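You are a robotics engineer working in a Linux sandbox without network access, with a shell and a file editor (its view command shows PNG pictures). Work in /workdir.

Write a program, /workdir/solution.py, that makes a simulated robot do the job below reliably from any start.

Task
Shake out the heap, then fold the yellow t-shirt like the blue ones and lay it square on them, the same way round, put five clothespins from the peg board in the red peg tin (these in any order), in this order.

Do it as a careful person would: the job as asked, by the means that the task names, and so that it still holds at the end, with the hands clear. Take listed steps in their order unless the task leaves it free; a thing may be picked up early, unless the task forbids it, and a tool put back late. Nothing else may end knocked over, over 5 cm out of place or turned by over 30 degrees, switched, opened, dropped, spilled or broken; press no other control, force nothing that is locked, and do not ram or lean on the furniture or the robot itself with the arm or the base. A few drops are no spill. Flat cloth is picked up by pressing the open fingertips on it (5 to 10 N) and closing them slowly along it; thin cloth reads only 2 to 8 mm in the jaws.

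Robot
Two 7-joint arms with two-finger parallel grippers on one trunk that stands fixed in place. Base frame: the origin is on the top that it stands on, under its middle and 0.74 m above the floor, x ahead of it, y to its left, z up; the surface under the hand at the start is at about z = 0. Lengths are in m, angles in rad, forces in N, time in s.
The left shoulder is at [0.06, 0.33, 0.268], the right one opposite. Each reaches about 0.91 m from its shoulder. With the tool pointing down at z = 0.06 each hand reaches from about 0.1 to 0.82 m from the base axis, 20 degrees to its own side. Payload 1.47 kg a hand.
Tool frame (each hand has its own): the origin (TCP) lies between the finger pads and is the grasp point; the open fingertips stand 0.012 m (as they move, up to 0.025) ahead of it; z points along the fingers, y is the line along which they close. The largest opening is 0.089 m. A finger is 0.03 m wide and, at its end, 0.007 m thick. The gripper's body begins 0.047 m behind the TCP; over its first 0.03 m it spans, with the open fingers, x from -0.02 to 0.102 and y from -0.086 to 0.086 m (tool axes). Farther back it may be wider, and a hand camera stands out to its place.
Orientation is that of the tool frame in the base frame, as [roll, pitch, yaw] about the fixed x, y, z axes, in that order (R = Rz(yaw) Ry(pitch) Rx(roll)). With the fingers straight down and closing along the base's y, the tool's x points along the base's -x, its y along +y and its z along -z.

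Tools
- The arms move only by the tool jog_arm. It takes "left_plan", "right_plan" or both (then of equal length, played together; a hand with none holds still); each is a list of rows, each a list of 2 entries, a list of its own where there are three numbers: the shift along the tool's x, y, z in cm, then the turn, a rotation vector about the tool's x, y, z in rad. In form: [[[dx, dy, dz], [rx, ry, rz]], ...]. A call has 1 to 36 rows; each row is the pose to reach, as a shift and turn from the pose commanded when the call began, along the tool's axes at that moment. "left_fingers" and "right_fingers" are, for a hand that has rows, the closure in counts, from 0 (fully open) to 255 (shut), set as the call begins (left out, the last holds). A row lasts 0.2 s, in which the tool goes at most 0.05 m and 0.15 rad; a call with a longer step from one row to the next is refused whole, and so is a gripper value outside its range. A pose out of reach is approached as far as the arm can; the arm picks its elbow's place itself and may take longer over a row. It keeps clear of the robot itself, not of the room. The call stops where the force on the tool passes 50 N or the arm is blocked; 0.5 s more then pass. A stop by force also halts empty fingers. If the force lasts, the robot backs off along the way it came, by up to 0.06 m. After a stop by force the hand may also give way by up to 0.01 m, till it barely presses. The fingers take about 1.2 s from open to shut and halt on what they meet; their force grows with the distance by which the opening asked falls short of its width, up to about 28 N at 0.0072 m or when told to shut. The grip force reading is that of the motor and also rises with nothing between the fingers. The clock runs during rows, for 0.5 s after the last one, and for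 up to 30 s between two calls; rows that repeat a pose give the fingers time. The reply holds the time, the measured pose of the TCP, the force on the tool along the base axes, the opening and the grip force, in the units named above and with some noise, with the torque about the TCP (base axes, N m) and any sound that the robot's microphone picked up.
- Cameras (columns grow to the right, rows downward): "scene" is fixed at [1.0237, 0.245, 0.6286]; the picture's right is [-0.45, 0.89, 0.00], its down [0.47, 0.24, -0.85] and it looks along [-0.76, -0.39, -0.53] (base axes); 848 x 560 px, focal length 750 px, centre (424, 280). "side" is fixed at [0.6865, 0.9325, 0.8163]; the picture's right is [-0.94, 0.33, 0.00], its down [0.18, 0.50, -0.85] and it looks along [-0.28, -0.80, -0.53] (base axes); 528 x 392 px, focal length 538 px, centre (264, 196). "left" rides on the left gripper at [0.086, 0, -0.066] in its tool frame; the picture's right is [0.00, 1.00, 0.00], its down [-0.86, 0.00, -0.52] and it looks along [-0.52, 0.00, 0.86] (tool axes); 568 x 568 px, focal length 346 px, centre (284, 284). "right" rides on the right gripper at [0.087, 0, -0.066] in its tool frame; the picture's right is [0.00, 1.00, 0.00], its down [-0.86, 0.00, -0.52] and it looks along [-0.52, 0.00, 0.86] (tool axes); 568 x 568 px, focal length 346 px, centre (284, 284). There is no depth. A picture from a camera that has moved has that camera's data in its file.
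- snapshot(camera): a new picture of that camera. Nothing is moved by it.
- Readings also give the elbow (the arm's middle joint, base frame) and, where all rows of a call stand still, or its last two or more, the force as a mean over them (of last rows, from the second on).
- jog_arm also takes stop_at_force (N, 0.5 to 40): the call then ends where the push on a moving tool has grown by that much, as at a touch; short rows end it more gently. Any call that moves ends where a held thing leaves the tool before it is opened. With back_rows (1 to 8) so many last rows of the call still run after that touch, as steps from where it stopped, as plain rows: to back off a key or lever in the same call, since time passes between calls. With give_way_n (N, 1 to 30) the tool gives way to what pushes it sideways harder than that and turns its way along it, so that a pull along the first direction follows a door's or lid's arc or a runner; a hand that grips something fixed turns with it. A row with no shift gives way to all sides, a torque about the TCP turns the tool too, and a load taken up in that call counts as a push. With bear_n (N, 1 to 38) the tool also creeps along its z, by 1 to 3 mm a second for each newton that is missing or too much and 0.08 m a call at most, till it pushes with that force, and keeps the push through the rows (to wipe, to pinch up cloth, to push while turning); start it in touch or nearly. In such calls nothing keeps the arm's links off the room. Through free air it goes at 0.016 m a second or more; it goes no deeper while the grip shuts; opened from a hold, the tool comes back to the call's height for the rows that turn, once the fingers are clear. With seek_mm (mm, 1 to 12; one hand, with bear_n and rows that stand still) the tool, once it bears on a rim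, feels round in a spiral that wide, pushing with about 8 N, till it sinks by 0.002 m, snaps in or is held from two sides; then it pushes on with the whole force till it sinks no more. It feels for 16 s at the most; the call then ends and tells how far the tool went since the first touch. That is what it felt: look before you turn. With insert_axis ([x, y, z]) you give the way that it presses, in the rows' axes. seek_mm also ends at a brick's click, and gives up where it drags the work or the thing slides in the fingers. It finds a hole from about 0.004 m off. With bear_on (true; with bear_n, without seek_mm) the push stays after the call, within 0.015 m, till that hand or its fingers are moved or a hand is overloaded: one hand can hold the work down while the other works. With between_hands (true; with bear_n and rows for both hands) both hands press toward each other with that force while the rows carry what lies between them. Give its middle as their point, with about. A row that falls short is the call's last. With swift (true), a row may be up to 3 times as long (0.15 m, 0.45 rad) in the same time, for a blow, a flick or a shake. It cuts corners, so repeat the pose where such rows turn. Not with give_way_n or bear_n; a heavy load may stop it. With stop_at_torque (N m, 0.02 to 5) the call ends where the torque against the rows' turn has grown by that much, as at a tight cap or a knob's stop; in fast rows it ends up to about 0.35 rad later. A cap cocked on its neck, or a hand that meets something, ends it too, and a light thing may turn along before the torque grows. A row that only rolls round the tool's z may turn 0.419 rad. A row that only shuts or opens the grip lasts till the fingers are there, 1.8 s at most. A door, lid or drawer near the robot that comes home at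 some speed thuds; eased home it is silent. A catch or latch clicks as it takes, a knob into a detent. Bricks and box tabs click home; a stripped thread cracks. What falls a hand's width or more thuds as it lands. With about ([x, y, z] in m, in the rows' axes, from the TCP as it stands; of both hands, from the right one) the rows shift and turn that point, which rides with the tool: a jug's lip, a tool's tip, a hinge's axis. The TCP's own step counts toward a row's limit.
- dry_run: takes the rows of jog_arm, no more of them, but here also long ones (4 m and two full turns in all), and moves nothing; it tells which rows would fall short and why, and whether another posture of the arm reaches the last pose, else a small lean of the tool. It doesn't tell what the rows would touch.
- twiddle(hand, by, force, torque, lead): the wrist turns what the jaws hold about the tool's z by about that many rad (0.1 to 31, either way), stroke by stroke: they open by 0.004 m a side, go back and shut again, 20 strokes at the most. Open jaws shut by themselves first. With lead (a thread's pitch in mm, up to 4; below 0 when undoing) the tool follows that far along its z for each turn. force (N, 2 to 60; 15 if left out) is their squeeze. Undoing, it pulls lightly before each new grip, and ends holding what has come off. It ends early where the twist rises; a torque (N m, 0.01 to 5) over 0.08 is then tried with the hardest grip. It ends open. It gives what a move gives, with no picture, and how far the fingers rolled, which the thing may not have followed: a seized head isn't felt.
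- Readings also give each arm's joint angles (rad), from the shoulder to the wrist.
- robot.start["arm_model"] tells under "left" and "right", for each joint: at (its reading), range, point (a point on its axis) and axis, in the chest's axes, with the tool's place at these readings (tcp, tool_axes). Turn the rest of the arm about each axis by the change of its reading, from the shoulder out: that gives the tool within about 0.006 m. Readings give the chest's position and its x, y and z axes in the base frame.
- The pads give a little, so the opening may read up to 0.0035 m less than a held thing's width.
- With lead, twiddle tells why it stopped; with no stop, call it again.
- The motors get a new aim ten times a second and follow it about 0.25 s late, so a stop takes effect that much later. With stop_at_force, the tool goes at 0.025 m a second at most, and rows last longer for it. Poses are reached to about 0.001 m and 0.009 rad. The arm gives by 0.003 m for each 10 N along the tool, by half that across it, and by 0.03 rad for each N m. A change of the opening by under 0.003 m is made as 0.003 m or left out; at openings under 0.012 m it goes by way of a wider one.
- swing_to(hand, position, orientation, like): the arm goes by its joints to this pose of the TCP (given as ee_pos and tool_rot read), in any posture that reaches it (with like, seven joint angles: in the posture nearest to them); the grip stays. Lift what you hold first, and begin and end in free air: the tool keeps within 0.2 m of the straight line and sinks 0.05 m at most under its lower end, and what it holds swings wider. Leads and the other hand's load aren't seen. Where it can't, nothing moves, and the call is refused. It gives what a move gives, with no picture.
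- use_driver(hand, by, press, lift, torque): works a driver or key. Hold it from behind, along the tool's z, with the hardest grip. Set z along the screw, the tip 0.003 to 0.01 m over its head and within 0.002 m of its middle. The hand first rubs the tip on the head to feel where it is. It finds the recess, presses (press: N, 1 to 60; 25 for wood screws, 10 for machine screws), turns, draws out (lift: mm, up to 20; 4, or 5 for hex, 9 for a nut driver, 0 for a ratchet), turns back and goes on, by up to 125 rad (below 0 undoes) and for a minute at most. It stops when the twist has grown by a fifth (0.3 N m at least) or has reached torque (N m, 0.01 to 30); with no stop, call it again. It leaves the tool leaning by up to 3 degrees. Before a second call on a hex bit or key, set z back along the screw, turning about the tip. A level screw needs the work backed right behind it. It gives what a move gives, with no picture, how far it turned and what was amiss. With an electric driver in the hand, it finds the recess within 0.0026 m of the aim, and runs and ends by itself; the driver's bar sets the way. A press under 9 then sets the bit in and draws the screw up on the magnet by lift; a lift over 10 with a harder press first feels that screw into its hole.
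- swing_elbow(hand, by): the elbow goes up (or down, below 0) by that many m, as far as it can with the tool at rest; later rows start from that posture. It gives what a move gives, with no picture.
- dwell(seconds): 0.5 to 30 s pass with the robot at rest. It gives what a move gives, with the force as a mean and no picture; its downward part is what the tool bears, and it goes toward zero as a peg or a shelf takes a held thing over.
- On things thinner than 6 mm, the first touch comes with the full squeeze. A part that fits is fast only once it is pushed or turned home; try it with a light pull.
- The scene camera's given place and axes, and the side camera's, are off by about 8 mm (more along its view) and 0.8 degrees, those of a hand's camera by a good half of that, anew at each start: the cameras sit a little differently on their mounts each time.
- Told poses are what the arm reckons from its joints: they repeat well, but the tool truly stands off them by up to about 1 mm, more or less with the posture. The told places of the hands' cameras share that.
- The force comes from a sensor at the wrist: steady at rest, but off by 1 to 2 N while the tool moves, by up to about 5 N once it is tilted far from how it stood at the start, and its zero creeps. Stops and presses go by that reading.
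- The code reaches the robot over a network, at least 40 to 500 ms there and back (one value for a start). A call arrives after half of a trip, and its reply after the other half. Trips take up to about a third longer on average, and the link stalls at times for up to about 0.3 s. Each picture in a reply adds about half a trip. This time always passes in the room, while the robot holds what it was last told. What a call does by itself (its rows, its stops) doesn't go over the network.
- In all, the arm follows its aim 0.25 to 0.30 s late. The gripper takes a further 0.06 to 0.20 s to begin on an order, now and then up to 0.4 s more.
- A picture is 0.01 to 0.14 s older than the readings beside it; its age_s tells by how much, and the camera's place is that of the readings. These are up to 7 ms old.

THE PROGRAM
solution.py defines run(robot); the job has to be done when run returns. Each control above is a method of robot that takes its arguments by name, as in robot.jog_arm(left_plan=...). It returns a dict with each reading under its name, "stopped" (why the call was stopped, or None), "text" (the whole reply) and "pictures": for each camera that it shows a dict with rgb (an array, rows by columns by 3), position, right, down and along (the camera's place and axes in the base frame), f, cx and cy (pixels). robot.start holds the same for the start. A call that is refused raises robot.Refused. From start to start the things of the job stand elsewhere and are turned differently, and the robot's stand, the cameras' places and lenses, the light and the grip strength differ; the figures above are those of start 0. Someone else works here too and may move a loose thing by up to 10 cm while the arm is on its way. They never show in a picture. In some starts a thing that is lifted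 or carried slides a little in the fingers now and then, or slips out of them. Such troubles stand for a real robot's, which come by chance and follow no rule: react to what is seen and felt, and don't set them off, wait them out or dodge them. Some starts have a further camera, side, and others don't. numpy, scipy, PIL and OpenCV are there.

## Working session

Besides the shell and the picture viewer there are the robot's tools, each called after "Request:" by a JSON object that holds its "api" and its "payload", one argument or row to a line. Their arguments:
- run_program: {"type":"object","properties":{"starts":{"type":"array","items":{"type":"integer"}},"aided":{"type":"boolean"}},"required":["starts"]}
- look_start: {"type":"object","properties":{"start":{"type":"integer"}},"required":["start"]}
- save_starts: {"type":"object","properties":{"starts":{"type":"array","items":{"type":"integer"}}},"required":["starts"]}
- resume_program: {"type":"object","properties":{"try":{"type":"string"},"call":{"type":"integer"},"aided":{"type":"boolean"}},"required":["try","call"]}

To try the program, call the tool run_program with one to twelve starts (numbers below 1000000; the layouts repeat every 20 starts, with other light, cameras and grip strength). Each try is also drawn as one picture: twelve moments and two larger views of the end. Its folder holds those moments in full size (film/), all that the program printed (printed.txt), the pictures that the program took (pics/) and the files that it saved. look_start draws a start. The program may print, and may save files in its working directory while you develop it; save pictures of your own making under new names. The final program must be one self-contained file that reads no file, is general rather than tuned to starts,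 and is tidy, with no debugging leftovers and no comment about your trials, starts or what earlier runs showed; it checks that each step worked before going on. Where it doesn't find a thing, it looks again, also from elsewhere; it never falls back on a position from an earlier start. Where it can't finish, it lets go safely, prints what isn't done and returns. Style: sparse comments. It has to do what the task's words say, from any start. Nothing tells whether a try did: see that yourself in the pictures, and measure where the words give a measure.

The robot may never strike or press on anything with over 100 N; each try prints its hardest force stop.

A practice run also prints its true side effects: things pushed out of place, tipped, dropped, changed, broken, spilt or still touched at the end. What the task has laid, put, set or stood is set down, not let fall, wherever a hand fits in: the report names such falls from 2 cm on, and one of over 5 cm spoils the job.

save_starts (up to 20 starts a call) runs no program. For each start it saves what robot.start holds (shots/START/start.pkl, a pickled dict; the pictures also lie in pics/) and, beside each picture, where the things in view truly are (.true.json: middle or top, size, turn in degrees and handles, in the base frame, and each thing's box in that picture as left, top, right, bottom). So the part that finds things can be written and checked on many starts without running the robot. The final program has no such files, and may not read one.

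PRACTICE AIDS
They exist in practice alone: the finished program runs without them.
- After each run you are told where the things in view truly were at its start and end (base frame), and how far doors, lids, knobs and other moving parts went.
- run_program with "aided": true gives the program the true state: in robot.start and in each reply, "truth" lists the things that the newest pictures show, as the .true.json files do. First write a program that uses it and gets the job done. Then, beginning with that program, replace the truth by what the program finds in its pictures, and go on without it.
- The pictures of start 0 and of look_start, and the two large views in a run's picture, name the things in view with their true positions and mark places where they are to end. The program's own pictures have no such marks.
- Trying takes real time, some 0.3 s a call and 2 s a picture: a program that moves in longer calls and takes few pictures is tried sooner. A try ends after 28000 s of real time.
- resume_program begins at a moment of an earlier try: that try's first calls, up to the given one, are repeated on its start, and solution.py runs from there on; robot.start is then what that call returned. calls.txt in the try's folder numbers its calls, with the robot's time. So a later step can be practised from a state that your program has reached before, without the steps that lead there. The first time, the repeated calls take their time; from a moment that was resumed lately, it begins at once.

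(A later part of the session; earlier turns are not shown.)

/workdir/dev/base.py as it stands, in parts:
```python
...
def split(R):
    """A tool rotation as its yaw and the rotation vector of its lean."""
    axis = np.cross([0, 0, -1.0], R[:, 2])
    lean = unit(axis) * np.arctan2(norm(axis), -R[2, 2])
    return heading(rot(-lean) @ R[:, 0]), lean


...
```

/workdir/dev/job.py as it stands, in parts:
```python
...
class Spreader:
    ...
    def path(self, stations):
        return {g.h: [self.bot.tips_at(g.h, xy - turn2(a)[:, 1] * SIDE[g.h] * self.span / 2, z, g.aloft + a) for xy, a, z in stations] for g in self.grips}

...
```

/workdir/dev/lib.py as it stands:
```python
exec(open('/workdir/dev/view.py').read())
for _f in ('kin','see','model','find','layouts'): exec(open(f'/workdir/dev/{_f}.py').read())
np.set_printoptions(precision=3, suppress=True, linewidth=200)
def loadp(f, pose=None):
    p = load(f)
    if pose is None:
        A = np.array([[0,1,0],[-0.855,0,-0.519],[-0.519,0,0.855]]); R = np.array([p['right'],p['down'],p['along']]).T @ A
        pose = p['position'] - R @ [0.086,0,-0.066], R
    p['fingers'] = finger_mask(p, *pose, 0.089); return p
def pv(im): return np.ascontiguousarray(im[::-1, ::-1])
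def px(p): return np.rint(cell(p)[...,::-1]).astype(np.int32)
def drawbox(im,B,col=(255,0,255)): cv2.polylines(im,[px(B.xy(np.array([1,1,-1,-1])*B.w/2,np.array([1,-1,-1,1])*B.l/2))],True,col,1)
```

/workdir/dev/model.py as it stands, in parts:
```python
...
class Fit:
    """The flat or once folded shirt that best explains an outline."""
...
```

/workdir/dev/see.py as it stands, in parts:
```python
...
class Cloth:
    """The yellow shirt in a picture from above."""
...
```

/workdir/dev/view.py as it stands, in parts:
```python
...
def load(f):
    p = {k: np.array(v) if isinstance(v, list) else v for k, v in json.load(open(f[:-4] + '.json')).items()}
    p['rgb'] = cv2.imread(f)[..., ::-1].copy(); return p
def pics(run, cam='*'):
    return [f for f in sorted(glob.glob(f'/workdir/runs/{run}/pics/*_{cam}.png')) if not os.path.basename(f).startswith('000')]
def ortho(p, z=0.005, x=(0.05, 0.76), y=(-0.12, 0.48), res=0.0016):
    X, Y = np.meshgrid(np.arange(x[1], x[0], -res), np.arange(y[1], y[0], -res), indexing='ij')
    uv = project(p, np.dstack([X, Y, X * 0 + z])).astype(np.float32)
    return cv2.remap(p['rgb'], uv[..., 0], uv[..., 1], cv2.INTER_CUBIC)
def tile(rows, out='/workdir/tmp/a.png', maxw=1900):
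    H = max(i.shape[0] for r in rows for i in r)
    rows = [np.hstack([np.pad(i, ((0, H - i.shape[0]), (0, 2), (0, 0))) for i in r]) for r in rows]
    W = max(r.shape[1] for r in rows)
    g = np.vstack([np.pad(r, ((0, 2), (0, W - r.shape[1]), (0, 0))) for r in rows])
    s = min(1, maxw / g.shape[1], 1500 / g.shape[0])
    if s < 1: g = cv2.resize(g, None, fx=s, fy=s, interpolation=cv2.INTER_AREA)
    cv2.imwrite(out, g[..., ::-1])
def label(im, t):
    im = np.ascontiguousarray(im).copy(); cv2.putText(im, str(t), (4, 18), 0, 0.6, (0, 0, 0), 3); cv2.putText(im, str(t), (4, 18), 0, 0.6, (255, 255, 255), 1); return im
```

Request:
{"api": "run_program", "payload": {
  "starts": [0,1,2,3,4,5,6,7,8,9,10,11],
  "aided": true
}}

```text
start 0: the program ran to its end; ended at 588 s after 266 calls; force stops 0; side effects: none; picture: runs/015_start0/film.png
truly, at the start (base frame, m): yellow t-shirt middle [0.427, 0.139, 0.035], its own corners (two of the hem, then the upper outer ends) [[0.383, 0.147, 0.001], [0.433, 0.167, 0.002], [0.543, 0.149, 0.001], [0.387, 0.082, 0.001]], the middle of its top edge [0.457, 0.14, 0.057], 18% lying open; clothespin middle [0.554, -0.382, 0.016], turned 0.0 degrees; peg tin top [0.247, -0.099, 0.004], turned 90.0 degrees; clothespin middle [0.556, -0.335, 0.016], turned -174.0 degrees; clothespin middle [0.541, -0.195, 0.016], turned -172.0 degrees; clothespin middle [0.549, -0.288, 0.016], turned 5.0 degrees; clothespin middle [0.551, -0.241, 0.016], turned -179.0 degrees; washing tub middle [0.304, -0.313, 0.035], turned -1.0 degrees; peg board middle [0.551, -0.288, 0.004], turned -176.0 degrees; red peg tin middle [0.247, -0.099, 0.025], turned 90.0 degrees
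truly, at the end (base frame, m): yellow t-shirt middle [0.34, 0.174, 0.013], its own corners (two of the hem, then the upper outer ends) [[0.487, 0.345, 0.012], [0.515, 0.242, 0.002], [0.319, 0.211, 0.027], [0.287, 0.255, 0.001]], the middle of its top edge [0.17, 0.108, 0.02], 41% lying open; clothespin middle [0.554, -0.382, 0.016], turned 0.0 degrees; peg tin top [0.247, -0.099, 0.004], turned 90.0 degrees; clothespin middle [0.556, -0.335, 0.016], turned -174.0 degrees; clothespin middle [0.541, -0.195, 0.016], turned -172.0 degrees; clothespin middle [0.549, -0.288, 0.016], turned 5.0 degrees; clothespin middle [0.551, -0.241, 0.016], turned -179.0 degrees; red peg tin middle [0.247, -0.099, 0.025], turned 90.0 degrees; washing tub middle [0.304, -0.313, 0.035], turned -1.0 degrees; peg board middle [0.551, -0.288, 0.004], turned -176.0 degrees
the shirt could not be spread out

start 1: the program ran to its end; ended at 500 s after 274 calls; force stops 0; side effects: none; picture: runs/015_start1/film.png
truly, at the start (base frame, m): yellow t-shirt middle [0.549, 0.137, 0.032], its own corners (two of the hem, then the upper outer ends) [[0.545, 0.216, 0.001], [0.553, 0.144, 0.001], [0.451, 0.087, 0.001], [0.626, 0.192, 0.001]], the middle of its top edge [0.526, 0.052, 0.006], 21% lying open; clothespin middle [0.636, -0.166, 0.016], turned -171.0 degrees; peg tin top [0.337, -0.141, 0.004], turned 96.0 degrees; clothespin middle [0.653, -0.306, 0.016], turned -173.0 degrees; clothespin middle [0.651, -0.353, 0.016], turned 1.0 degrees; clothespin middle [0.647, -0.212, 0.016], turned -178.0 degrees; clothespin middle [0.645, -0.259, 0.016], turned 6.0 degrees; red peg tin middle [0.337, -0.141, 0.025], turned 96.0 degrees
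truly, at the end (base frame, m): yellow t-shirt middle [0.445, 0.168, 0.014], its own corners (two of the hem, then the upper outer ends) [[0.479, 0.295, 0.002], [0.616, 0.261, 0.002], [0.631, 0.175, 0.006], [0.205, 0.089, 0.019]], the middle of its top edge [0.415, 0.087, 0.001], 45% lying open; clothespin middle [0.636, -0.166, 0.016], turned -171.0 degrees; peg tin top [0.337, -0.141, 0.004], turned 96.0 degrees; clothespin middle [0.653, -0.306, 0.016], turned -173.0 degrees; clothespin middle [0.651, -0.353, 0.016], turned 1.0 degrees; clothespin middle [0.647, -0.212, 0.016], turned -178.0 degrees; clothespin middle [0.645, -0.259, 0.016], turned 6.0 degrees; washing tub middle [0.363, -0.327, 0.035], turned -2.0 degrees; red peg tin middle [0.337, -0.141, 0.025], turned 96.0 degrees
the shirt could not be spread out

start 2: the program ran to its end; ended at 585 s after 265 calls; force stops 0; side effects: none; picture: runs/015_start2/film.png
truly, at the start (base frame, m): yellow t-shirt middle [0.531, 0.143, 0.032], its own corners (two of the hem, then the upper outer ends) [[0.535, 0.064, 0.001], [0.527, 0.136, 0.001], [0.629, 0.192, 0.001], [0.454, 0.088, 0.001]], the middle of its top edge [0.554, 0.228, 0.006], 20% lying open; clothespin middle [0.601, -0.207, 0.016], turned -20.0 degrees; peg tin top [0.361, -0.105, 0.004], turned 80.0 degrees; clothespin middle [0.594, -0.254, 0.016], turned -13.0 degrees; clothespin middle [0.62, -0.163, 0.016], turned 164.0 degrees; clothespin middle [0.63, -0.117, 0.016], turned -15.0 degrees; clothespin middle [0.649, -0.074, 0.016], turned 159.0 degrees; red peg tin middle [0.361, -0.105, 0.025], turned 80.0 degrees; washing tub middle [0.316, -0.322, 0.035], turned -2.0 degrees; peg board middle [0.618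, -0.163, 0.004], turned -17.0 degrees
truly, at the end (base frame, m): yellow t-shirt middle [0.288, 0.206, 0.008], its own corners (two of the hem, then the upper outer ends) [[0.226, -0.002, 0.012], [0.301, 0.145, 0.001], [0.209, 0.396, 0.009], [0.436, 0.072, 0.014]], the middle of its top edge [0.398, 0.321, 0.008], 54% lying open; clothespin middle [0.601, -0.207, 0.016], turned -20.0 degrees; peg tin top [0.361, -0.105, 0.004], turned 80.0 degrees; clothespin middle [0.594, -0.254, 0.016], turned -13.0 degrees; clothespin middle [0.62, -0.163, 0.016], turned 164.0 degrees; clothespin middle [0.63, -0.117, 0.016], turned -15.0 degrees; clothespin middle [0.649, -0.074, 0.016], turned 159.0 degrees; red peg tin middle [0.361, -0.105, 0.025], turned 80.0 degrees; folded blue t-shirt middle [0.534, 0.5, 0.031], turned 116.0 degrees; folded blue t-shirt middle [0.532, 0.51, 0.01], turned 113.0 degrees; washing tub middle [0.316, -0.322, 0.035], turned -2.0 degrees
the shirt could not be spread out

start 3: the program ran to its end; ended at 531 s after 269 calls; force stops 0; side effects: none; picture: runs/015_start3/film.png
truly, at the start (base frame, m): yellow t-shirt middle [0.527, 0.139, 0.035], its own corners (two of the hem, then the upper outer ends) [[0.483, 0.147, 0.001], [0.533, 0.167, 0.002], [0.643, 0.149, 0.001], [0.487, 0.082, 0.001]], the middle of its top edge [0.557, 0.14, 0.057], 18% lying open; clothespin middle [0.678, -0.109, 0.016], turned 170.0 degrees; peg tin top [0.321, -0.098, 0.004], turned 81.0 degrees; clothespin middle [0.667, -0.155, 0.016], turned -4.0 degrees; clothespin middle [0.655, -0.248, 0.016], turned -9.0 degrees; clothespin middle [0.666, -0.202, 0.016], turned 175.0 degrees; clothespin middle [0.657, -0.296,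 0.016], turned -2.0 degrees; washing tub middle [0.369, -0.331, 0.035], turned -1.0 degrees; red peg tin middle [0.321, -0.098, 0.025], turned 81.0 degrees; peg board middle [0.664, -0.202, 0.004], turned -6.0 degrees
truly, at the end (base frame, m): yellow t-shirt middle [0.286, 0.243, 0.006], its own corners (two of the hem, then the upper outer ends) [[0.319, 0.284, 0.002], [0.205, 0.499, 0.002], [0.499, 0.34, 0.002], [0.169, 0.017, 0.019]], the middle of its top edge [0.4, 0.112, 0.002], 73% lying open; clothespin middle [0.678, -0.109, 0.016], turned 170.0 degrees; peg tin top [0.321, -0.098, 0.004], turned 81.0 degrees; clothespin middle [0.667, -0.155, 0.016], turned -4.0 degrees; clothespin middle [0.655, -0.248, 0.016], turned -9.0 degrees; clothespin middle [0.666, -0.202, 0.016], turned 175.0 degrees; clothespin middle [0.657, -0.296, 0.016], turned -2.0 degrees; red peg tin middle [0.321, -0.098, 0.025], turned 81.0 degrees; folded blue t-shirt middle [0.528, 0.544, 0.031], turned 75.0 degrees; folded blue t-shirt middle [0.532, 0.553, 0.01], turned 73.0 degrees; washing tub middle [0.369, -0.331, 0.035], turned -1.0 degrees
the shirt could not be spread out

start 4: the program ran to its end; ended at 561 s after 285 calls; force stops 0; side effects: none; picture: runs/015_start4/film.png
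truly, at the start (base frame, m): yellow t-shirt middle [0.531, 0.143, 0.032], its own corners (two of the hem, then the upper outer ends) [[0.535, 0.064, 0.001], [0.527, 0.136, 0.001], [0.629, 0.192, 0.001], [0.454, 0.088, 0.001]], the middle of its top edge [0.554, 0.227, 0.006], 20% lying open; clothespin middle [0.639, -0.215, 0.016], turned -7.0 degrees; peg tin top [0.326, -0.129, 0.004], turned 84.0 degrees; clothespin middle [0.636, -0.262, 0.016], turned 174.0 degrees; clothespin middle [0.624, -0.308, 0.016], turned -12.0 degrees; clothespin middle [0.65, -0.121, 0.016], turned 176.0 degrees; clothespin middle [0.651, -0.169, 0.016], turned 169.0 degrees; washing tub middle [0.392, -0.312, 0.035], turned -1.0 degrees; red peg tin middle [0.326, -0.129, 0.025], turned 84.0 degrees; peg board middle [0.641, -0.215, 0.004], turned 172.0 degrees
truly, at the end (base frame, m): yellow t-shirt middle [0.321, 0.187, 0.006], its own corners (two of the hem, then the upper outer ends) [[0.552, 0.311, 0.002], [0.483, 0.001, 0.011], [0.193, -0.029, 0.008], [0.304, 0.434, 0.005]], the middle of its top edge [0.32, 0.18, 0.006], 71% lying open; clothespin middle [0.639, -0.215, 0.016], turned -7.0 degrees; peg tin top [0.326, -0.129, 0.004], turned 84.0 degrees; clothespin middle [0.636, -0.262, 0.016], turned 174.0 degrees; clothespin middle [0.624, -0.308, 0.016], turned -12.0 degrees; clothespin middle [0.65, -0.121, 0.016], turned 176.0 degrees; clothespin middle [0.651, -0.169, 0.016], turned 169.0 degrees; red peg tin middle [0.326, -0.129, 0.025], turned 84.0 degrees; folded blue t-shirt middle [0.509, 0.449, 0.031], turned 90.0 degrees; folded blue t-shirt middle [0.51, 0.458, 0.01], turned 88.0 degrees; washing tub middle [0.392, -0.312, 0.035], turned -1.0 degrees
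the shirt could not be spread out

start 5: the program ran to its end; ended at 540 s after 287 calls; force stops 0; side effects: none; picture: runs/015_start5/film.png
truly, at the start (base frame, m): yellow t-shirt middle [0.549, 0.137, 0.032], its own corners (two of the hem, then the upper outer ends) [[0.545, 0.216, 0.001], [0.553, 0.144, 0.001], [0.451, 0.087, 0.001], [0.626, 0.192, 0.001]], the middle of its top edge [0.526, 0.052, 0.006], 21% lying open; clothespin middle [0.626, -0.115, 0.016], turned -173.0 degrees; peg tin top [0.381, -0.093, 0.004], turned 68.0 degrees; clothespin middle [0.634, -0.303, 0.016], turned -1.0 degrees; clothespin middle [0.632, -0.209, 0.016], turned 4.0 degrees; clothespin middle [0.638, -0.256, 0.016], turned -175.0 degrees; clothespin middle [0.635, -0.162, 0.016], turned 180.0 degrees; washing tub middle [0.345, -0.329, 0.035], turned -1.0 degrees; red peg tin middle [0.381, -0.093, 0.025], turned 68.0 degrees
truly, at the end (base frame, m): yellow t-shirt middle [0.431, 0.167, 0.013], its own corners (two of the hem, then the upper outer ends) [[0.405, 0.194, 0.052], [0.181, 0.103, 0.02], [0.495, 0.18, 0.015], [0.608, 0.262, 0.002]], the middle of its top edge [0.577, 0.237, 0.024], 37% lying open; clothespin middle [0.626, -0.115, 0.016], turned -173.0 degrees; peg tin top [0.381, -0.093, 0.004], turned 68.0 degrees; clothespin middle [0.634, -0.303, 0.016], turned -1.0 degrees; clothespin middle [0.632, -0.209, 0.016], turned 4.0 degrees; clothespin middle [0.638, -0.256, 0.016], turned -175.0 degrees; clothespin middle [0.635, -0.162, 0.016], turned 180.0 degrees; washing tub middle [0.345, -0.329, 0.035], turned -1.0 degrees; red peg tin middle [0.381, -0.093, 0.025], turned 68.0 degrees
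the shirt could not be spread out

start 6: the program ran to its end; ended at 602 s after 266 calls; force stops 0; side effects: none; picture: runs/015_start6/film.png
truly, at the start (base frame, m): yellow t-shirt middle [0.549, 0.137, 0.032], its own corners (two of the hem, then the upper outer ends) [[0.545, 0.216, 0.001], [0.553, 0.144, 0.001], [0.451, 0.087, 0.001], [0.626, 0.192, 0.001]], the middle of its top edge [0.526, 0.052, 0.006], 21% lying open; clothespin middle [0.624, -0.168, 0.016], turned -172.0 degrees; peg tin top [0.349, -0.115, 0.004], turned 77.0 degrees; clothespin middle [0.662, -0.352, 0.016], turned 16.0 degrees; clothespin middle [0.646, -0.308, 0.016], turned 9.0 degrees; clothespin middle [0.642, -0.26, 0.016], turned -167.0 degrees; clothespin middle [0.628, -0.215, 0.016], turned 14.0 degrees; washing tub middle [0.385, -0.32, 0.035], turned 2.0 degrees; red peg tin middle [0.349, -0.115, 0.025], turned 77.0 degrees; peg board middle [0.64, -0.261, 0.004], turned 12.0 degrees
truly, at the end (base frame, m): yellow t-shirt middle [0.407, 0.173, 0.005], its own corners (two of the hem, then the upper outer ends) [[0.269, 0.045, 0.009], [0.31, 0.331, 0.011], [0.523, 0.301, 0.001], [0.502, 0.016, 0.001]], the middle of its top edge [0.596, 0.152, 0.004], 79% lying open; clothespin middle [0.624, -0.168, 0.016], turned -172.0 degrees; peg tin top [0.349, -0.115, 0.004], turned 77.0 degrees; clothespin middle [0.662, -0.352, 0.016], turned 16.0 degrees; clothespin middle [0.646, -0.308, 0.016], turned 9.0 degrees; clothespin middle [0.642, -0.26, 0.016], turned -167.0 degrees; clothespin middle [0.628, -0.215, 0.016], turned 14.0 degrees; red peg tin middle [0.349, -0.115, 0.025], turned 77.0 degrees; folded blue t-shirt middle [0.571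, 0.527, 0.031], turned 116.0 degrees; folded blue t-shirt middle [0.569, 0.537, 0.01], turned 113.0 degrees; washing tub middle [0.385, -0.32, 0.035], turned 2.0 degrees
the shirt could not be spread out

start 7: the program ran to its end; ended at 507 s after 266 calls; force stops 0; side effects: none; picture: runs/015_start7/film.png
truly, at the start (base frame, m): yellow t-shirt middle [0.553, 0.14, 0.035], its own corners (two of the hem, then the upper outer ends) [[0.597, 0.133, 0.001], [0.547, 0.113, 0.002], [0.437, 0.13, 0.001], [0.593, 0.198, 0.001]], the middle of its top edge [0.523, 0.14, 0.057], 18% lying open; clothespin middle [0.589, -0.322, 0.016], turned -28.0 degrees; peg tin top [0.381, -0.126, 0.004], turned 79.0 degrees; clothespin middle [0.629, -0.237, 0.016], turned -23.0 degrees; clothespin middle [0.665, -0.15, 0.016], turned 160.0 degrees; clothespin middle [0.653, -0.196, 0.016], turned 153.0 degrees; clothespin middle [0.614, -0.281, 0.016], turned 158.0 degrees; washing tub middle [0.336, -0.317, 0.035], turned -2.0 degrees; red peg tin middle [0.381, -0.126, 0.025], turned 79.0 degrees; peg board middle [0.631, -0.237, 0.004], turned 156.0 degrees
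truly, at the end (base frame, m): yellow t-shirt middle [0.272, 0.156, 0.012], its own corners (two of the hem, then the upper outer ends) [[0.294, 0.393, 0.01], [0.343, 0.296, 0.002], [0.244, 0.027, 0.001], [0.439, 0.11, 0.011]], the middle of its top edge [0.211, -0.014, 0.002], 41% lying open; clothespin middle [0.589, -0.322, 0.016], turned -28.0 degrees; peg tin top [0.381, -0.126, 0.004], turned 79.0 degrees; clothespin middle [0.629, -0.237, 0.016], turned -23.0 degrees; clothespin middle [0.665, -0.15, 0.016], turned 160.0 degrees; clothespin middle [0.653, -0.196, 0.016], turned 153.0 degrees; clothespin middle [0.614, -0.281, 0.016], turned 158.0 degrees; red peg tin middle [0.381, -0.126, 0.025], turned 79.0 degrees; folded blue t-shirt middle [0.591, 0.445, 0.031], turned 88.0 degrees; folded blue t-shirt middle [0.593, 0.456, 0.01], turned 85.0 degrees; washing tub middle [0.336, -0.317, 0.035], turned -2.0 degrees
the shirt could not be spread out

start 8: the program ran to its end; ended at 548 s after 262 calls; force stops 0; side effects: none; picture: runs/015_start8/film.png
truly, at the start (base frame, m): yellow t-shirt middle [0.527, 0.139, 0.035], its own corners (two of the hem, then the upper outer ends) [[0.483, 0.147, 0.001], [0.533, 0.167, 0.002], [0.643, 0.149, 0.001], [0.487, 0.082, 0.001]], the middle of its top edge [0.557, 0.14, 0.057], 18% lying open; clothespin middle [0.635, -0.343, 0.016], turned -10.0 degrees; peg tin top [0.33, -0.115, 0.004], turned 73.0 degrees; clothespin middle [0.657, -0.156, 0.016], turned 178.0 degrees; clothespin middle [0.648, -0.249, 0.016], turned -5.0 degrees; clothespin middle [0.659, -0.203, 0.016], turned 171.0 degrees; clothespin middle [0.647, -0.297, 0.016], turned 176.0 degrees; washing tub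 middle [0.371, -0.329, 0.035], turned 2.0 degrees; red peg tin middle [0.33, -0.115, 0.025], turned 73.0 degrees
truly, at the end (base frame, m): yellow t-shirt middle [0.386, 0.184, 0.005], its own corners (two of the hem, then the upper outer ends) [[0.431, -0.066, 0.002], [0.239, 0.024, 0.02], [0.314, 0.365, 0.006], [0.639, 0.171, 0.005]], the middle of its top edge [0.466, 0.359, 0.003], 85% lying open; clothespin middle [0.635, -0.343, 0.016], turned -10.0 degrees; peg tin top [0.33, -0.115, 0.004], turned 73.0 degrees; clothespin middle [0.657, -0.156, 0.016], turned 178.0 degrees; clothespin middle [0.648, -0.249, 0.016], turned -5.0 degrees; clothespin middle [0.659, -0.203, 0.016], turned 171.0 degrees; clothespin middle [0.647, -0.297, 0.016], turned 176.0 degrees; red peg tin middle [0.33, -0.115, 0.025], turned 73.0 degrees; folded blue t-shirt middle [0.549, 0.522, 0.031], turned 117.0 degrees; folded blue t-shirt middle [0.547, 0.534, 0.01], turned 115.0 degrees; washing tub middle [0.371, -0.329, 0.035], turned 2.0 degrees
the shirt could not be spread out

start 9: the program ran to its end; ended at 527 s after 282 calls; force stops 0; side effects: none; picture: runs/015_start9/film.png
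truly, at the start (base frame, m): yellow t-shirt middle [0.549, 0.137, 0.032], its own corners (two of the hem, then the upper outer ends) [[0.545, 0.216, 0.001], [0.553, 0.144, 0.001], [0.451, 0.088, 0.001], [0.626, 0.192, 0.001]], the middle of its top edge [0.526, 0.052, 0.006], 21% lying open; clothespin middle [0.622, -0.185, 0.016], turned -163.0 degrees; peg tin top [0.374, -0.113, 0.004], turned 89.0 degrees; clothespin middle [0.643, -0.277, 0.016], turned 14.0 degrees; clothespin middle [0.639, -0.229, 0.016], turned -170.0 degrees; clothespin middle [0.657, -0.322, 0.016], turned -165.0 degrees; clothespin middle [0.662, -0.369, 0.016], turned 9.0 degrees; washing tub middle [0.378, -0.314, 0.035], turned -1.0 degrees; peg board middle [0.645, -0.276, 0.004], turned -167.0 degrees; red peg tin middle [0.374, -0.113, 0.025], turned 89.0 degrees
truly, at the end (base frame, m): yellow t-shirt middle [0.404, 0.158, 0.008], its own corners (two of the hem, then the upper outer ends) [[0.232, 0.036, 0.011], [0.298, 0.338, 0.016], [0.491, 0.292, 0.001], [0.446, -0.019, 0.001]], the middle of its top edge [0.584, 0.133, 0.003], 70% lying open; clothespin middle [0.622, -0.185, 0.016], turned -163.0 degrees; peg tin top [0.374, -0.113, 0.004], turned 89.0 degrees; clothespin middle [0.643, -0.277, 0.016], turned 14.0 degrees; clothespin middle [0.639, -0.229, 0.016], turned -170.0 degrees; clothespin middle [0.657, -0.322, 0.016], turned -165.0 degrees; clothespin middle [0.662, -0.369, 0.016], turned 9.0 degrees; red peg tin middle [0.374, -0.113, 0.025], turned 89.0 degrees; folded blue t-shirt middle [0.504, 0.451, 0.031], turned 112.0 degrees; folded blue t-shirt middle [0.502, 0.459, 0.01], turned 110.0 degrees; washing tub middle [0.378, -0.314, 0.035], turned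 -1.0 degrees
the shirt could not be spread out

start 10: the program ran to its end; ended at 512 s after 281 calls; force stops 0; side effects: none; picture: runs/015_start10/film.png
truly, at the start (base frame, m): yellow t-shirt middle [0.553, 0.14, 0.035], its own corners (two of the hem, then the upper outer ends) [[0.597, 0.133, 0.001], [0.547, 0.113, 0.002], [0.437, 0.13, 0.001], [0.593, 0.198, 0.001]], the middle of its top edge [0.523, 0.14, 0.057], 18% lying open; clothespin middle [0.679, -0.135, 0.016], turned 163.0 degrees; peg tin top [0.363, -0.094, 0.004], turned 66.0 degrees; clothespin middle [0.634, -0.269, 0.016], turned 161.0 degrees; clothespin middle [0.647, -0.223, 0.016], turned -20.0 degrees; clothespin middle [0.669, -0.182, 0.016], turned 156.0 degrees; clothespin middle [0.611, -0.31, 0.016], turned -25.0 degrees; washing tub middle [0.346, -0.326, 0.035], turned 4.0 degrees; red peg tin middle [0.363, -0.094, 0.025], turned 66.0 degrees; folded blue t-shirt middle [0.54, 0.45, 0.031], turned 85.0 degrees; folded blue t-shirt middle [0.542, 0.463, 0.01], turned 82.0 degrees; peg board middle [0.649, -0.224, 0.004], turned 159.0 degrees
truly, at the end (base frame, m): yellow t-shirt middle [0.38, 0.14, 0.014], its own corners (two of the hem, then the upper outer ends) [[0.432, 0.072, 0.034], [0.167, 0.097, 0.011], [0.368, 0.168, 0.001], [0.594, 0.227, 0.011]], the middle of its top edge [0.436, 0.181, 0.003], 39% lying open; clothespin middle [0.679, -0.135, 0.016], turned 163.0 degrees; peg tin top [0.363, -0.094, 0.004], turned 66.0 degrees; clothespin middle [0.634, -0.269, 0.016], turned 161.0 degrees; clothespin middle [0.647, -0.223, 0.016], turned -20.0 degrees; clothespin middle [0.669, -0.182, 0.016], turned 156.0 degrees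; clothespin middle [0.611, -0.31, 0.016], turned -25.0 degrees; folded blue t-shirt middle [0.54, 0.45, 0.031], turned 85.0 degrees; folded blue t-shirt middle [0.542, 0.463, 0.01], turned 82.0 degrees; red peg tin middle [0.363, -0.094, 0.025], turned 66.0 degrees
the shirt could not be spread out

start 11: the program ran to its end; ended at 541 s after 282 calls; force stops 0; side effects: none; picture: runs/015_start11/film.png
truly, at the start (base frame, m): yellow t-shirt middle [0.531, 0.143, 0.032], its own corners (two of the hem, then the upper outer ends) [[0.535, 0.064, 0.001], [0.527, 0.136, 0.001], [0.629, 0.192, 0.001], [0.454, 0.088, 0.001]], the middle of its top edge [0.554, 0.227, 0.006], 20% lying open; clothespin middle [0.635, -0.252, 0.016], turned 2.0 degrees; peg tin top [0.321, -0.113, 0.004], turned 105.0 degrees; clothespin middle [0.636, -0.204, 0.016], turned -172.0 degrees; clothespin middle [0.617, -0.064, 0.016], turned -170.0 degrees; clothespin middle [0.628, -0.111, 0.016], turned -177.0 degrees; clothespin middle [0.627, -0.158, 0.016], turned 7.0 degrees; washing tub middle [0.355, -0.315, 0.035], turned 0.0 degrees; red peg tin middle [0.321, -0.113, 0.025], turned 105.0 degrees; peg board middle [0.629, -0.158, 0.004], turned -174.0 degrees
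truly, at the end (base frame, m): yellow t-shirt middle [0.312, 0.22, 0.006], its own corners (two of the hem, then the upper outer ends) [[0.522, 0.336, 0.002], [0.484, 0.032, 0.002], [0.206, -0.006, 0.007], [0.272, 0.466, 0.002]], the middle of its top edge [0.319, 0.223, 0.006], 69% lying open; clothespin middle [0.635, -0.252, 0.016], turned 2.0 degrees; peg tin top [0.321, -0.113, 0.004], turned 105.0 degrees; clothespin middle [0.636, -0.204, 0.016], turned -172.0 degrees; clothespin middle [0.617, -0.064, 0.016], turned -170.0 degrees; clothespin middle [0.628, -0.111, 0.016], turned -177.0 degrees; clothespin middle [0.627, -0.158, 0.016], turned 7.0 degrees; red peg tin middle [0.321, -0.113, 0.025], turned 105.0 degrees; folded blue t-shirt middle [0.506, 0.513, 0.031], turned 91.0 degrees; folded blue t-shirt middle [0.507, 0.522, 0.01], turned 88.0 degrees; washing tub middle [0.355, -0.315, 0.035], turned 0.0 degrees
the shirt could not be spread out
```

```bash
cd /workdir/dev; cat > st.py <<'E'
# st.py runprefix [starts]: plan views of the looks, labelled with the state
exec(open('/workdir/dev/lib.py').read())
import re
rows=[]; pre=sys.argv[1]; N=int(os.environ.get('N',10)); F=int(os.environ.get('F',0))
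rs=[f'{pre}_start{s}' for s in sys.argv[2:]] or sorted((os.path.basename(r) for r in glob.glob(f'/workdir/runs/{pre}_*')),key=lambda r:int(r.split('start')[1]))
for r in rs:
    ims=[]
    for f in pics(r,'left')[3:]:
        p=load(f)
        if p['along'][2]<-0.95 and p['position'][1]<0.4: ims.append(label(ortho(p,x=(0.1,0.72),y=(-0.12,0.56),res=0.00035*N),r[9:]+' '+os.path.basename(f).split('_')[0]))
    if ims[F:F+N]: rows.append(ims[F:F+N])
tile(rows)
E
python3 st.py 015 0 1 2 3 4 5 6 8; cat ../runs/015_*/log.txt | grep MISHAP | sort | uniq -c; grep -E "^(STATE|MISHAP|stretched|motif|ready)" ../runs/015_start4/log.txt | sed 's/hem .* len/len/' | cut -c1-150 | head -n 50
```

```text
      1 MISHAP a move fell short
      1 MISHAP stopped in row 2 (right hand): the arm was blocked (forearm on the robot's body); the commanded pose is now the measured one
      2 MISHAP stopped in row 3 (right hand): the arm was blocked (forearm on the robot's body); the commanded pose is now the measured one
      1 MISHAP stopped in row 4 (right hand): the arm was blocked (forearm on the robot's body); the commanded pose is now the measured one
      1 MISHAP the pinch caught no cloth
STATE None flat False score 0.42 area 0.029 len 0.251 up False 
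STATE tip flat False score 0.75 area 0.058 len 0.478 up True 
stretched 0.462 2.2 slack 0.45 from 0.411
STATE ends flat False score 0.95 area 0.103 len 0.494 up False 
stretched 0.283 5.15 slack 0.25 from 0.232
motif 0.088 yellow 0.58
STATE None flat False score 0.83 area 0.074 len 0.388 up True 
stretched 0.257 2.2 slack 0.3 from 0.228
motif 0.0 yellow 0.75
STATE None flat False score 0.89 area 0.11 len 0.428 up False 
STATE tip flat False score 0.79 area 0.065 len 0.461 up True 
stretched 0.465 1.7 slack 0.2 from 0.392
STATE ends flat False score 0.93 area 0.085 len 0.506 up False 
stretched 0.461 2.7 slack 0.45 from 0.41
STATE sleeves flat False score 0.93 area 0.102 len 0.502 up False 
stretched 0.262 2.2 slack 0.1 from 0.233
motif 0.0 yellow 0.76
STATE None flat True score 0.83 area 0.12 len 0.465 up False 
STATE tip flat False score 0.69 area 0.06 len 0.498 up False 
stretched 0.504 2.25 slack 0.45 from 0.431
STATE ends flat False score 0.95 area 0.099 len 0.522 up False 
stretched 0.475 3.75 slack 0.55 from 0.402
STATE sleeves flat False score 0.95 area 0.101 len 0.505 up False 
stretched 0.266 1.7 slack 0.1 from 0.237
motif 0.0 yellow 0.71
STATE None flat True score 0.85 area 0.123 len 0.477 up False 
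stretched 0.487 3.45 slack 0.4 from 0.392
STATE sleeves flat False score 0.96 area 0.104 len 0.501 up False 
stretched 0.266 1.95 slack 0.2 from 0.237
motif 0.0 yellow 0.79
STATE None flat True score 0.85 area 0.124 len 0.468 up False 
ready sleeves 0.219 length 0.386 width 0.309 reach 0.632
stretched 0.253 2.95 slack 0.4 from 0.224
motif 0.0 yellow 0.53
STATE None flat True score 0.83 area 0.12 len 0.469 up False 
STATE tip flat False score 0.78 area 0.065 len 0.512 up False 
stretched 0.499 1.75 slack 0.4 from 0.448
STATE ends flat False score 0.94 area 0.102 len 0.531 up False 
stretched 0.491 3.65 slack 0.45 from 0.418
```

View /workdir/tmp/a.png

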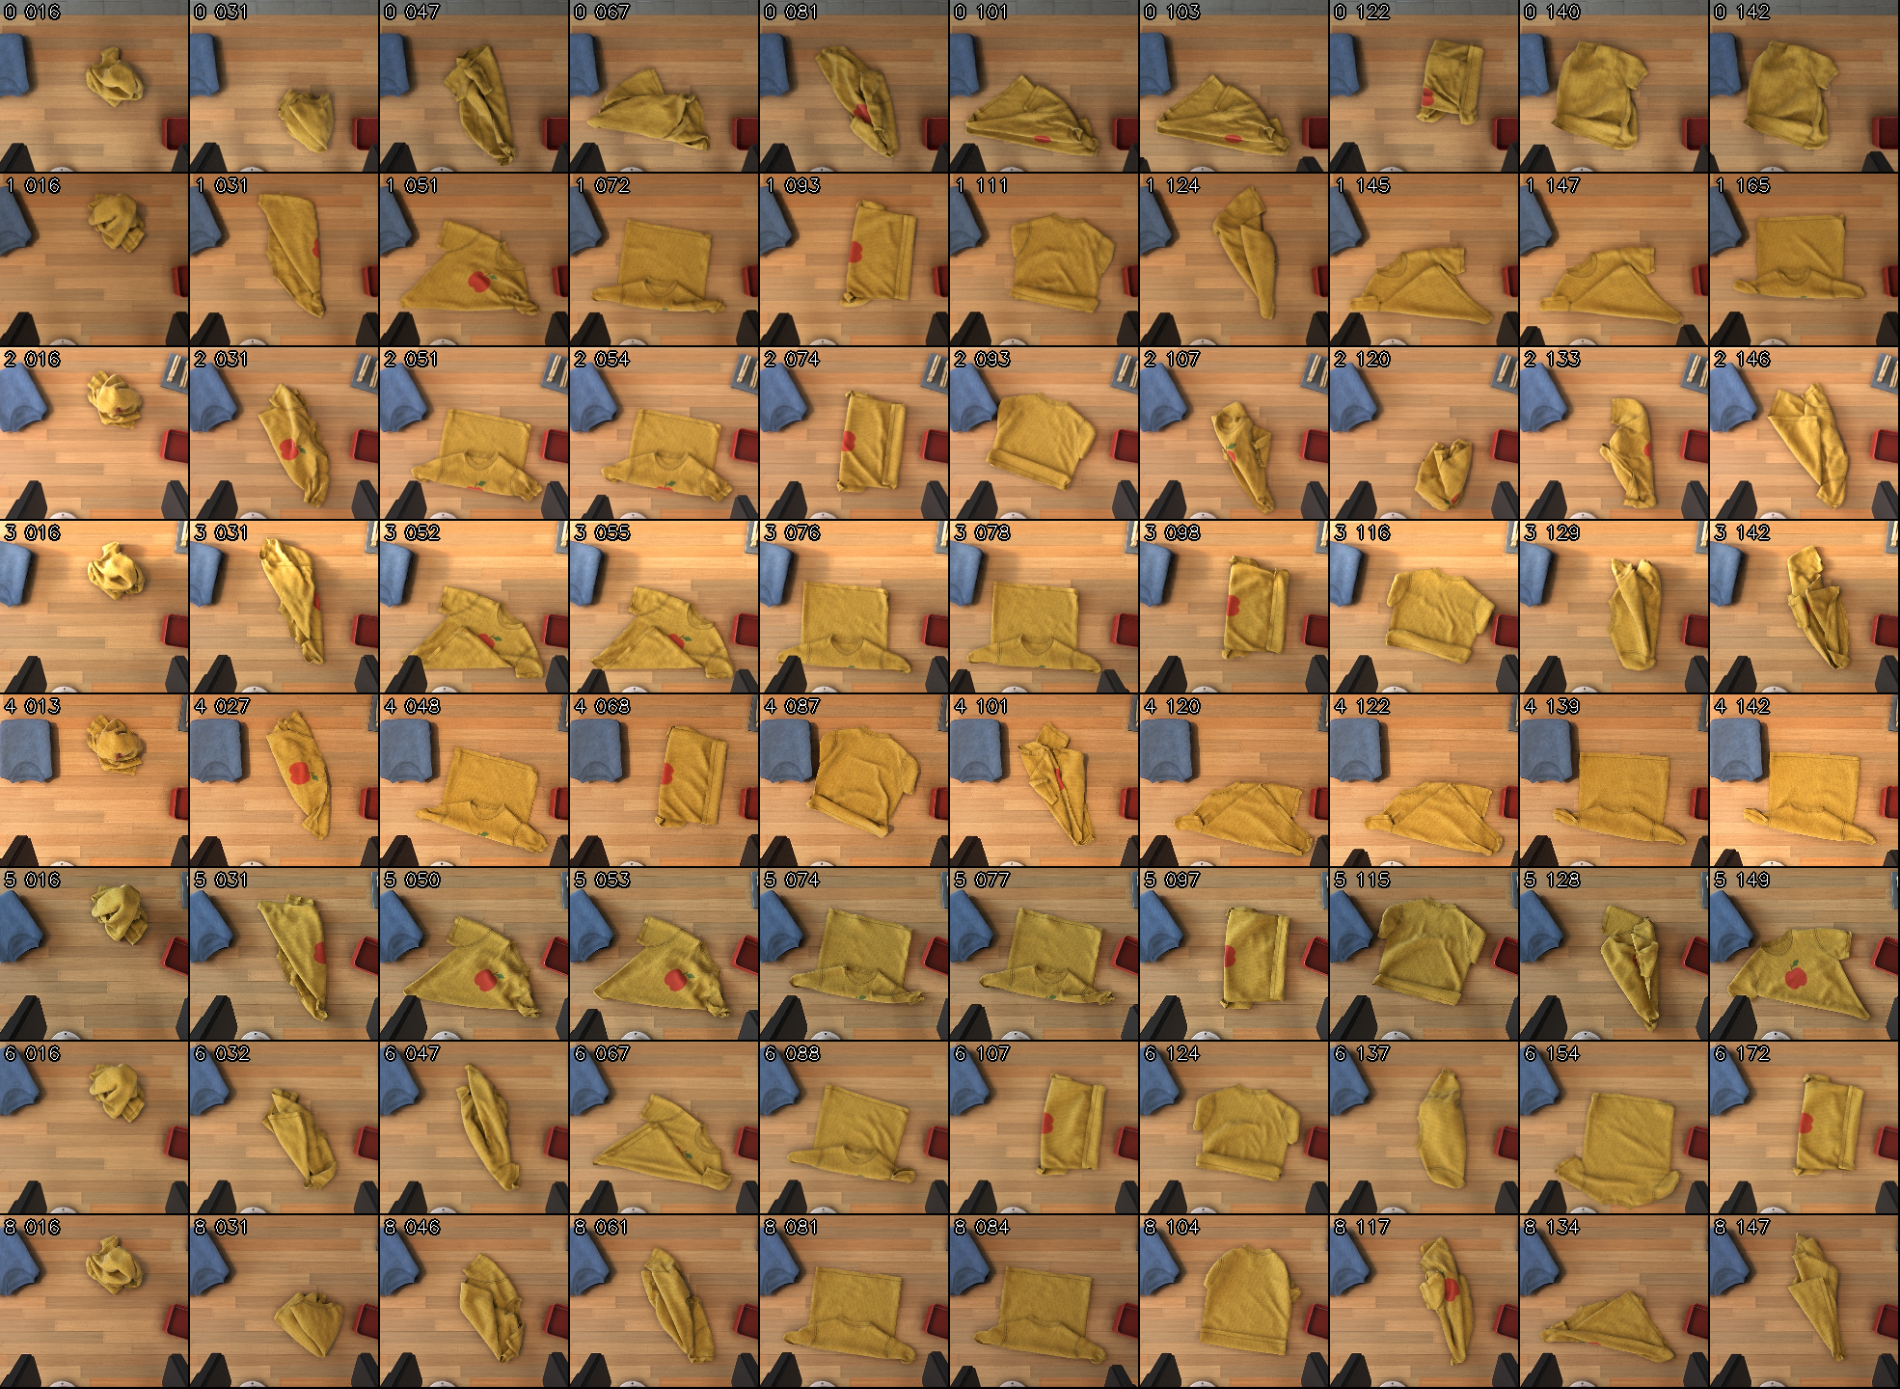

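```bash
cd /workdir/dev; cat > t2.py <<'E'
exec(open('/workdir/dev/lib.py').read())
ims=[]
for s in range(12):
    r=f'015_start{s}'
    for f in pics(r,'left')[3:]:
        p=loadp(f)
        if p['position'][1]>0.3: continue
        c=Cloth(p)
        if c.found and c.area>0.095:
            F=Fit(c,True)
            if F.score>0.72 and F.up[0]>0.5 and abs(p['position'][0]-0.35)<0.02: ims.append(label(ortho(p,x=(0.14,0.68),y=(-0.1,0.46),res=0.0021),f"{s} {os.path.basename(f)[:3]} {F.score:.2f} {c.area:.3f}"))
print(len(ims)); ims=ims[:35]
tile([ims[k:k+7] for k in range(0,len(ims),7)])
E
python3 t2.py; grep -h -B12 "forearm on" ../runs/015_*/log.txt | grep -E "^pinch|STOP|^site" | cut -c1-220;  grep -h -A2 "STOP" ../runs/015_*/log.txt | cut -c1-200 | head -n 20; for s in 0 4 8; do tail -n 8 ../runs/015_start$s/log.txt | grep -o "real=[0-9]* t=[0-9.]*" | tail -n 1; done
```

```text
21
[278] jog_arm real=4211 t=507.8 bear_n=7.2 left_plan=4 left_fingers=255 right_plan=4 right_fingers=255 STOP:stopped in row 3 (right hand): the arm was blocked (forearm on the robot's body); the commanded pose is now the 
[199] jog_arm real=2955 t=391.6 bear_n=6.9 left_plan=4 left_fingers=255 right_plan=4 right_fingers=255 STOP:stopped in row 4 (right hand): the arm was blocked (forearm on the robot's body); the commanded pose is now the 
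[266] jog_arm real=4140 t=526.0 bear_n=7.45 left_plan=4 left_fingers=255 right_plan=4 right_fingers=255 STOP:stopped in row 3 (right hand): the arm was blocked (forearm on the robot's body); the commanded pose is now the
pinch [('left', ([0.636, 0.163]), (-2.02), 0, (0.09)), ('right', ([0.168, 0.07 ]), (-0.38), 0.5, (0.21))]
[82] jog_arm real=1128 t=156.3 bear_n=6.95 left_plan=4 left_fingers=255 right_plan=4 right_fingers=255 STOP:stopped in row 2 (right hand): the arm was blocked (forearm on the robot's body); the commanded pose is now the 
[278] jog_arm real=4211 t=507.8 bear_n=7.2 left_plan=4 left_fingers=255 right_plan=4 right_fingers=255 STOP:stopped in row 3 (right hand): the arm was blocked (forearm on the robot's body); the comman
      l p=[0.5927, 0.2134, 0.0294] o=0.0032 F=[0.1, 0.4, 2.4] q=[0.319, 0.538, -0.113, 1.923, 0.098, 0.691, -1.052] ez=0.4929
      r p=[0.1727, 0.0699, 0.0308] o=0.0045 F=[0.6, -0.5, 4.3] q=[2.637, 0.819, -1.326, 2.365, 1.114, 0.906, 1.038] ez=0.459
--
[199] jog_arm real=2955 t=391.6 bear_n=6.9 left_plan=4 left_fingers=255 right_plan=4 right_fingers=255 STOP:stopped in row 4 (right hand): the arm was blocked (forearm on the robot's body); the comman
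      l p=[0.4764, 0.3146, 0.0277] o=0.0041 F=[-0.4, -0.2, 1.3] q=[0.321, 0.225, -0.272, 2.445, 0.15, 0.482, -1.124] ez=0.5421
      r p=[0.1754, 0.0721, 0.0324] o=0.0076 F=[0.4, -1.6, 5.6] q=[-0.515, -0.806, 1.819, 2.36, 1.101, 0.897, 0.637] ez=0.4611
--
[266] jog_arm real=4140 t=526.0 bear_n=7.45 left_plan=4 left_fingers=255 right_plan=4 right_fingers=255 STOP:stopped in row 3 (right hand): the arm was blocked (forearm on the robot's body); the comma
      l p=[0.4794, 0.3392, 0.0274] o=0.0097 F=[-1.5, -1.2, 3.4] q=[0.26, 0.234, -0.271, 2.433, 0.15, 0.489, -1.038] ez=0.5411
      r p=[0.1749, 0.0231, 0.029] o=0.0116 F=[0.8, 1.1, 5.4] q=[-0.328, -1.246, 1.62, 2.499, 1.421, 1.265, 0.922] ez=0.3592
--
[82] jog_arm real=1128 t=156.3 bear_n=6.95 left_plan=4 left_fingers=255 right_plan=4 right_fingers=255 STOP:stopped in row 2 (right hand): the arm was blocked (forearm on the robot's body); the comman
      l p=[0.6338, 0.1636, 0.0293] o=0.0039 F=[-0.2, -0.3, 3.3] q=[2.686, -0.993, -2.162, 1.611, -0.918, 1.063, -1.216] ez=0.403
      r p=[0.1682, 0.0724, 0.0283] o=0.0045 F=[0.2, 0.0, 3.5] q=[-0.501, -0.812, 1.831, 2.361, 1.107, 0.892, 0.927] ez=0.4599
real=4737 t=588.1
real=4486 t=560.7
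real=4585 t=548.0
```

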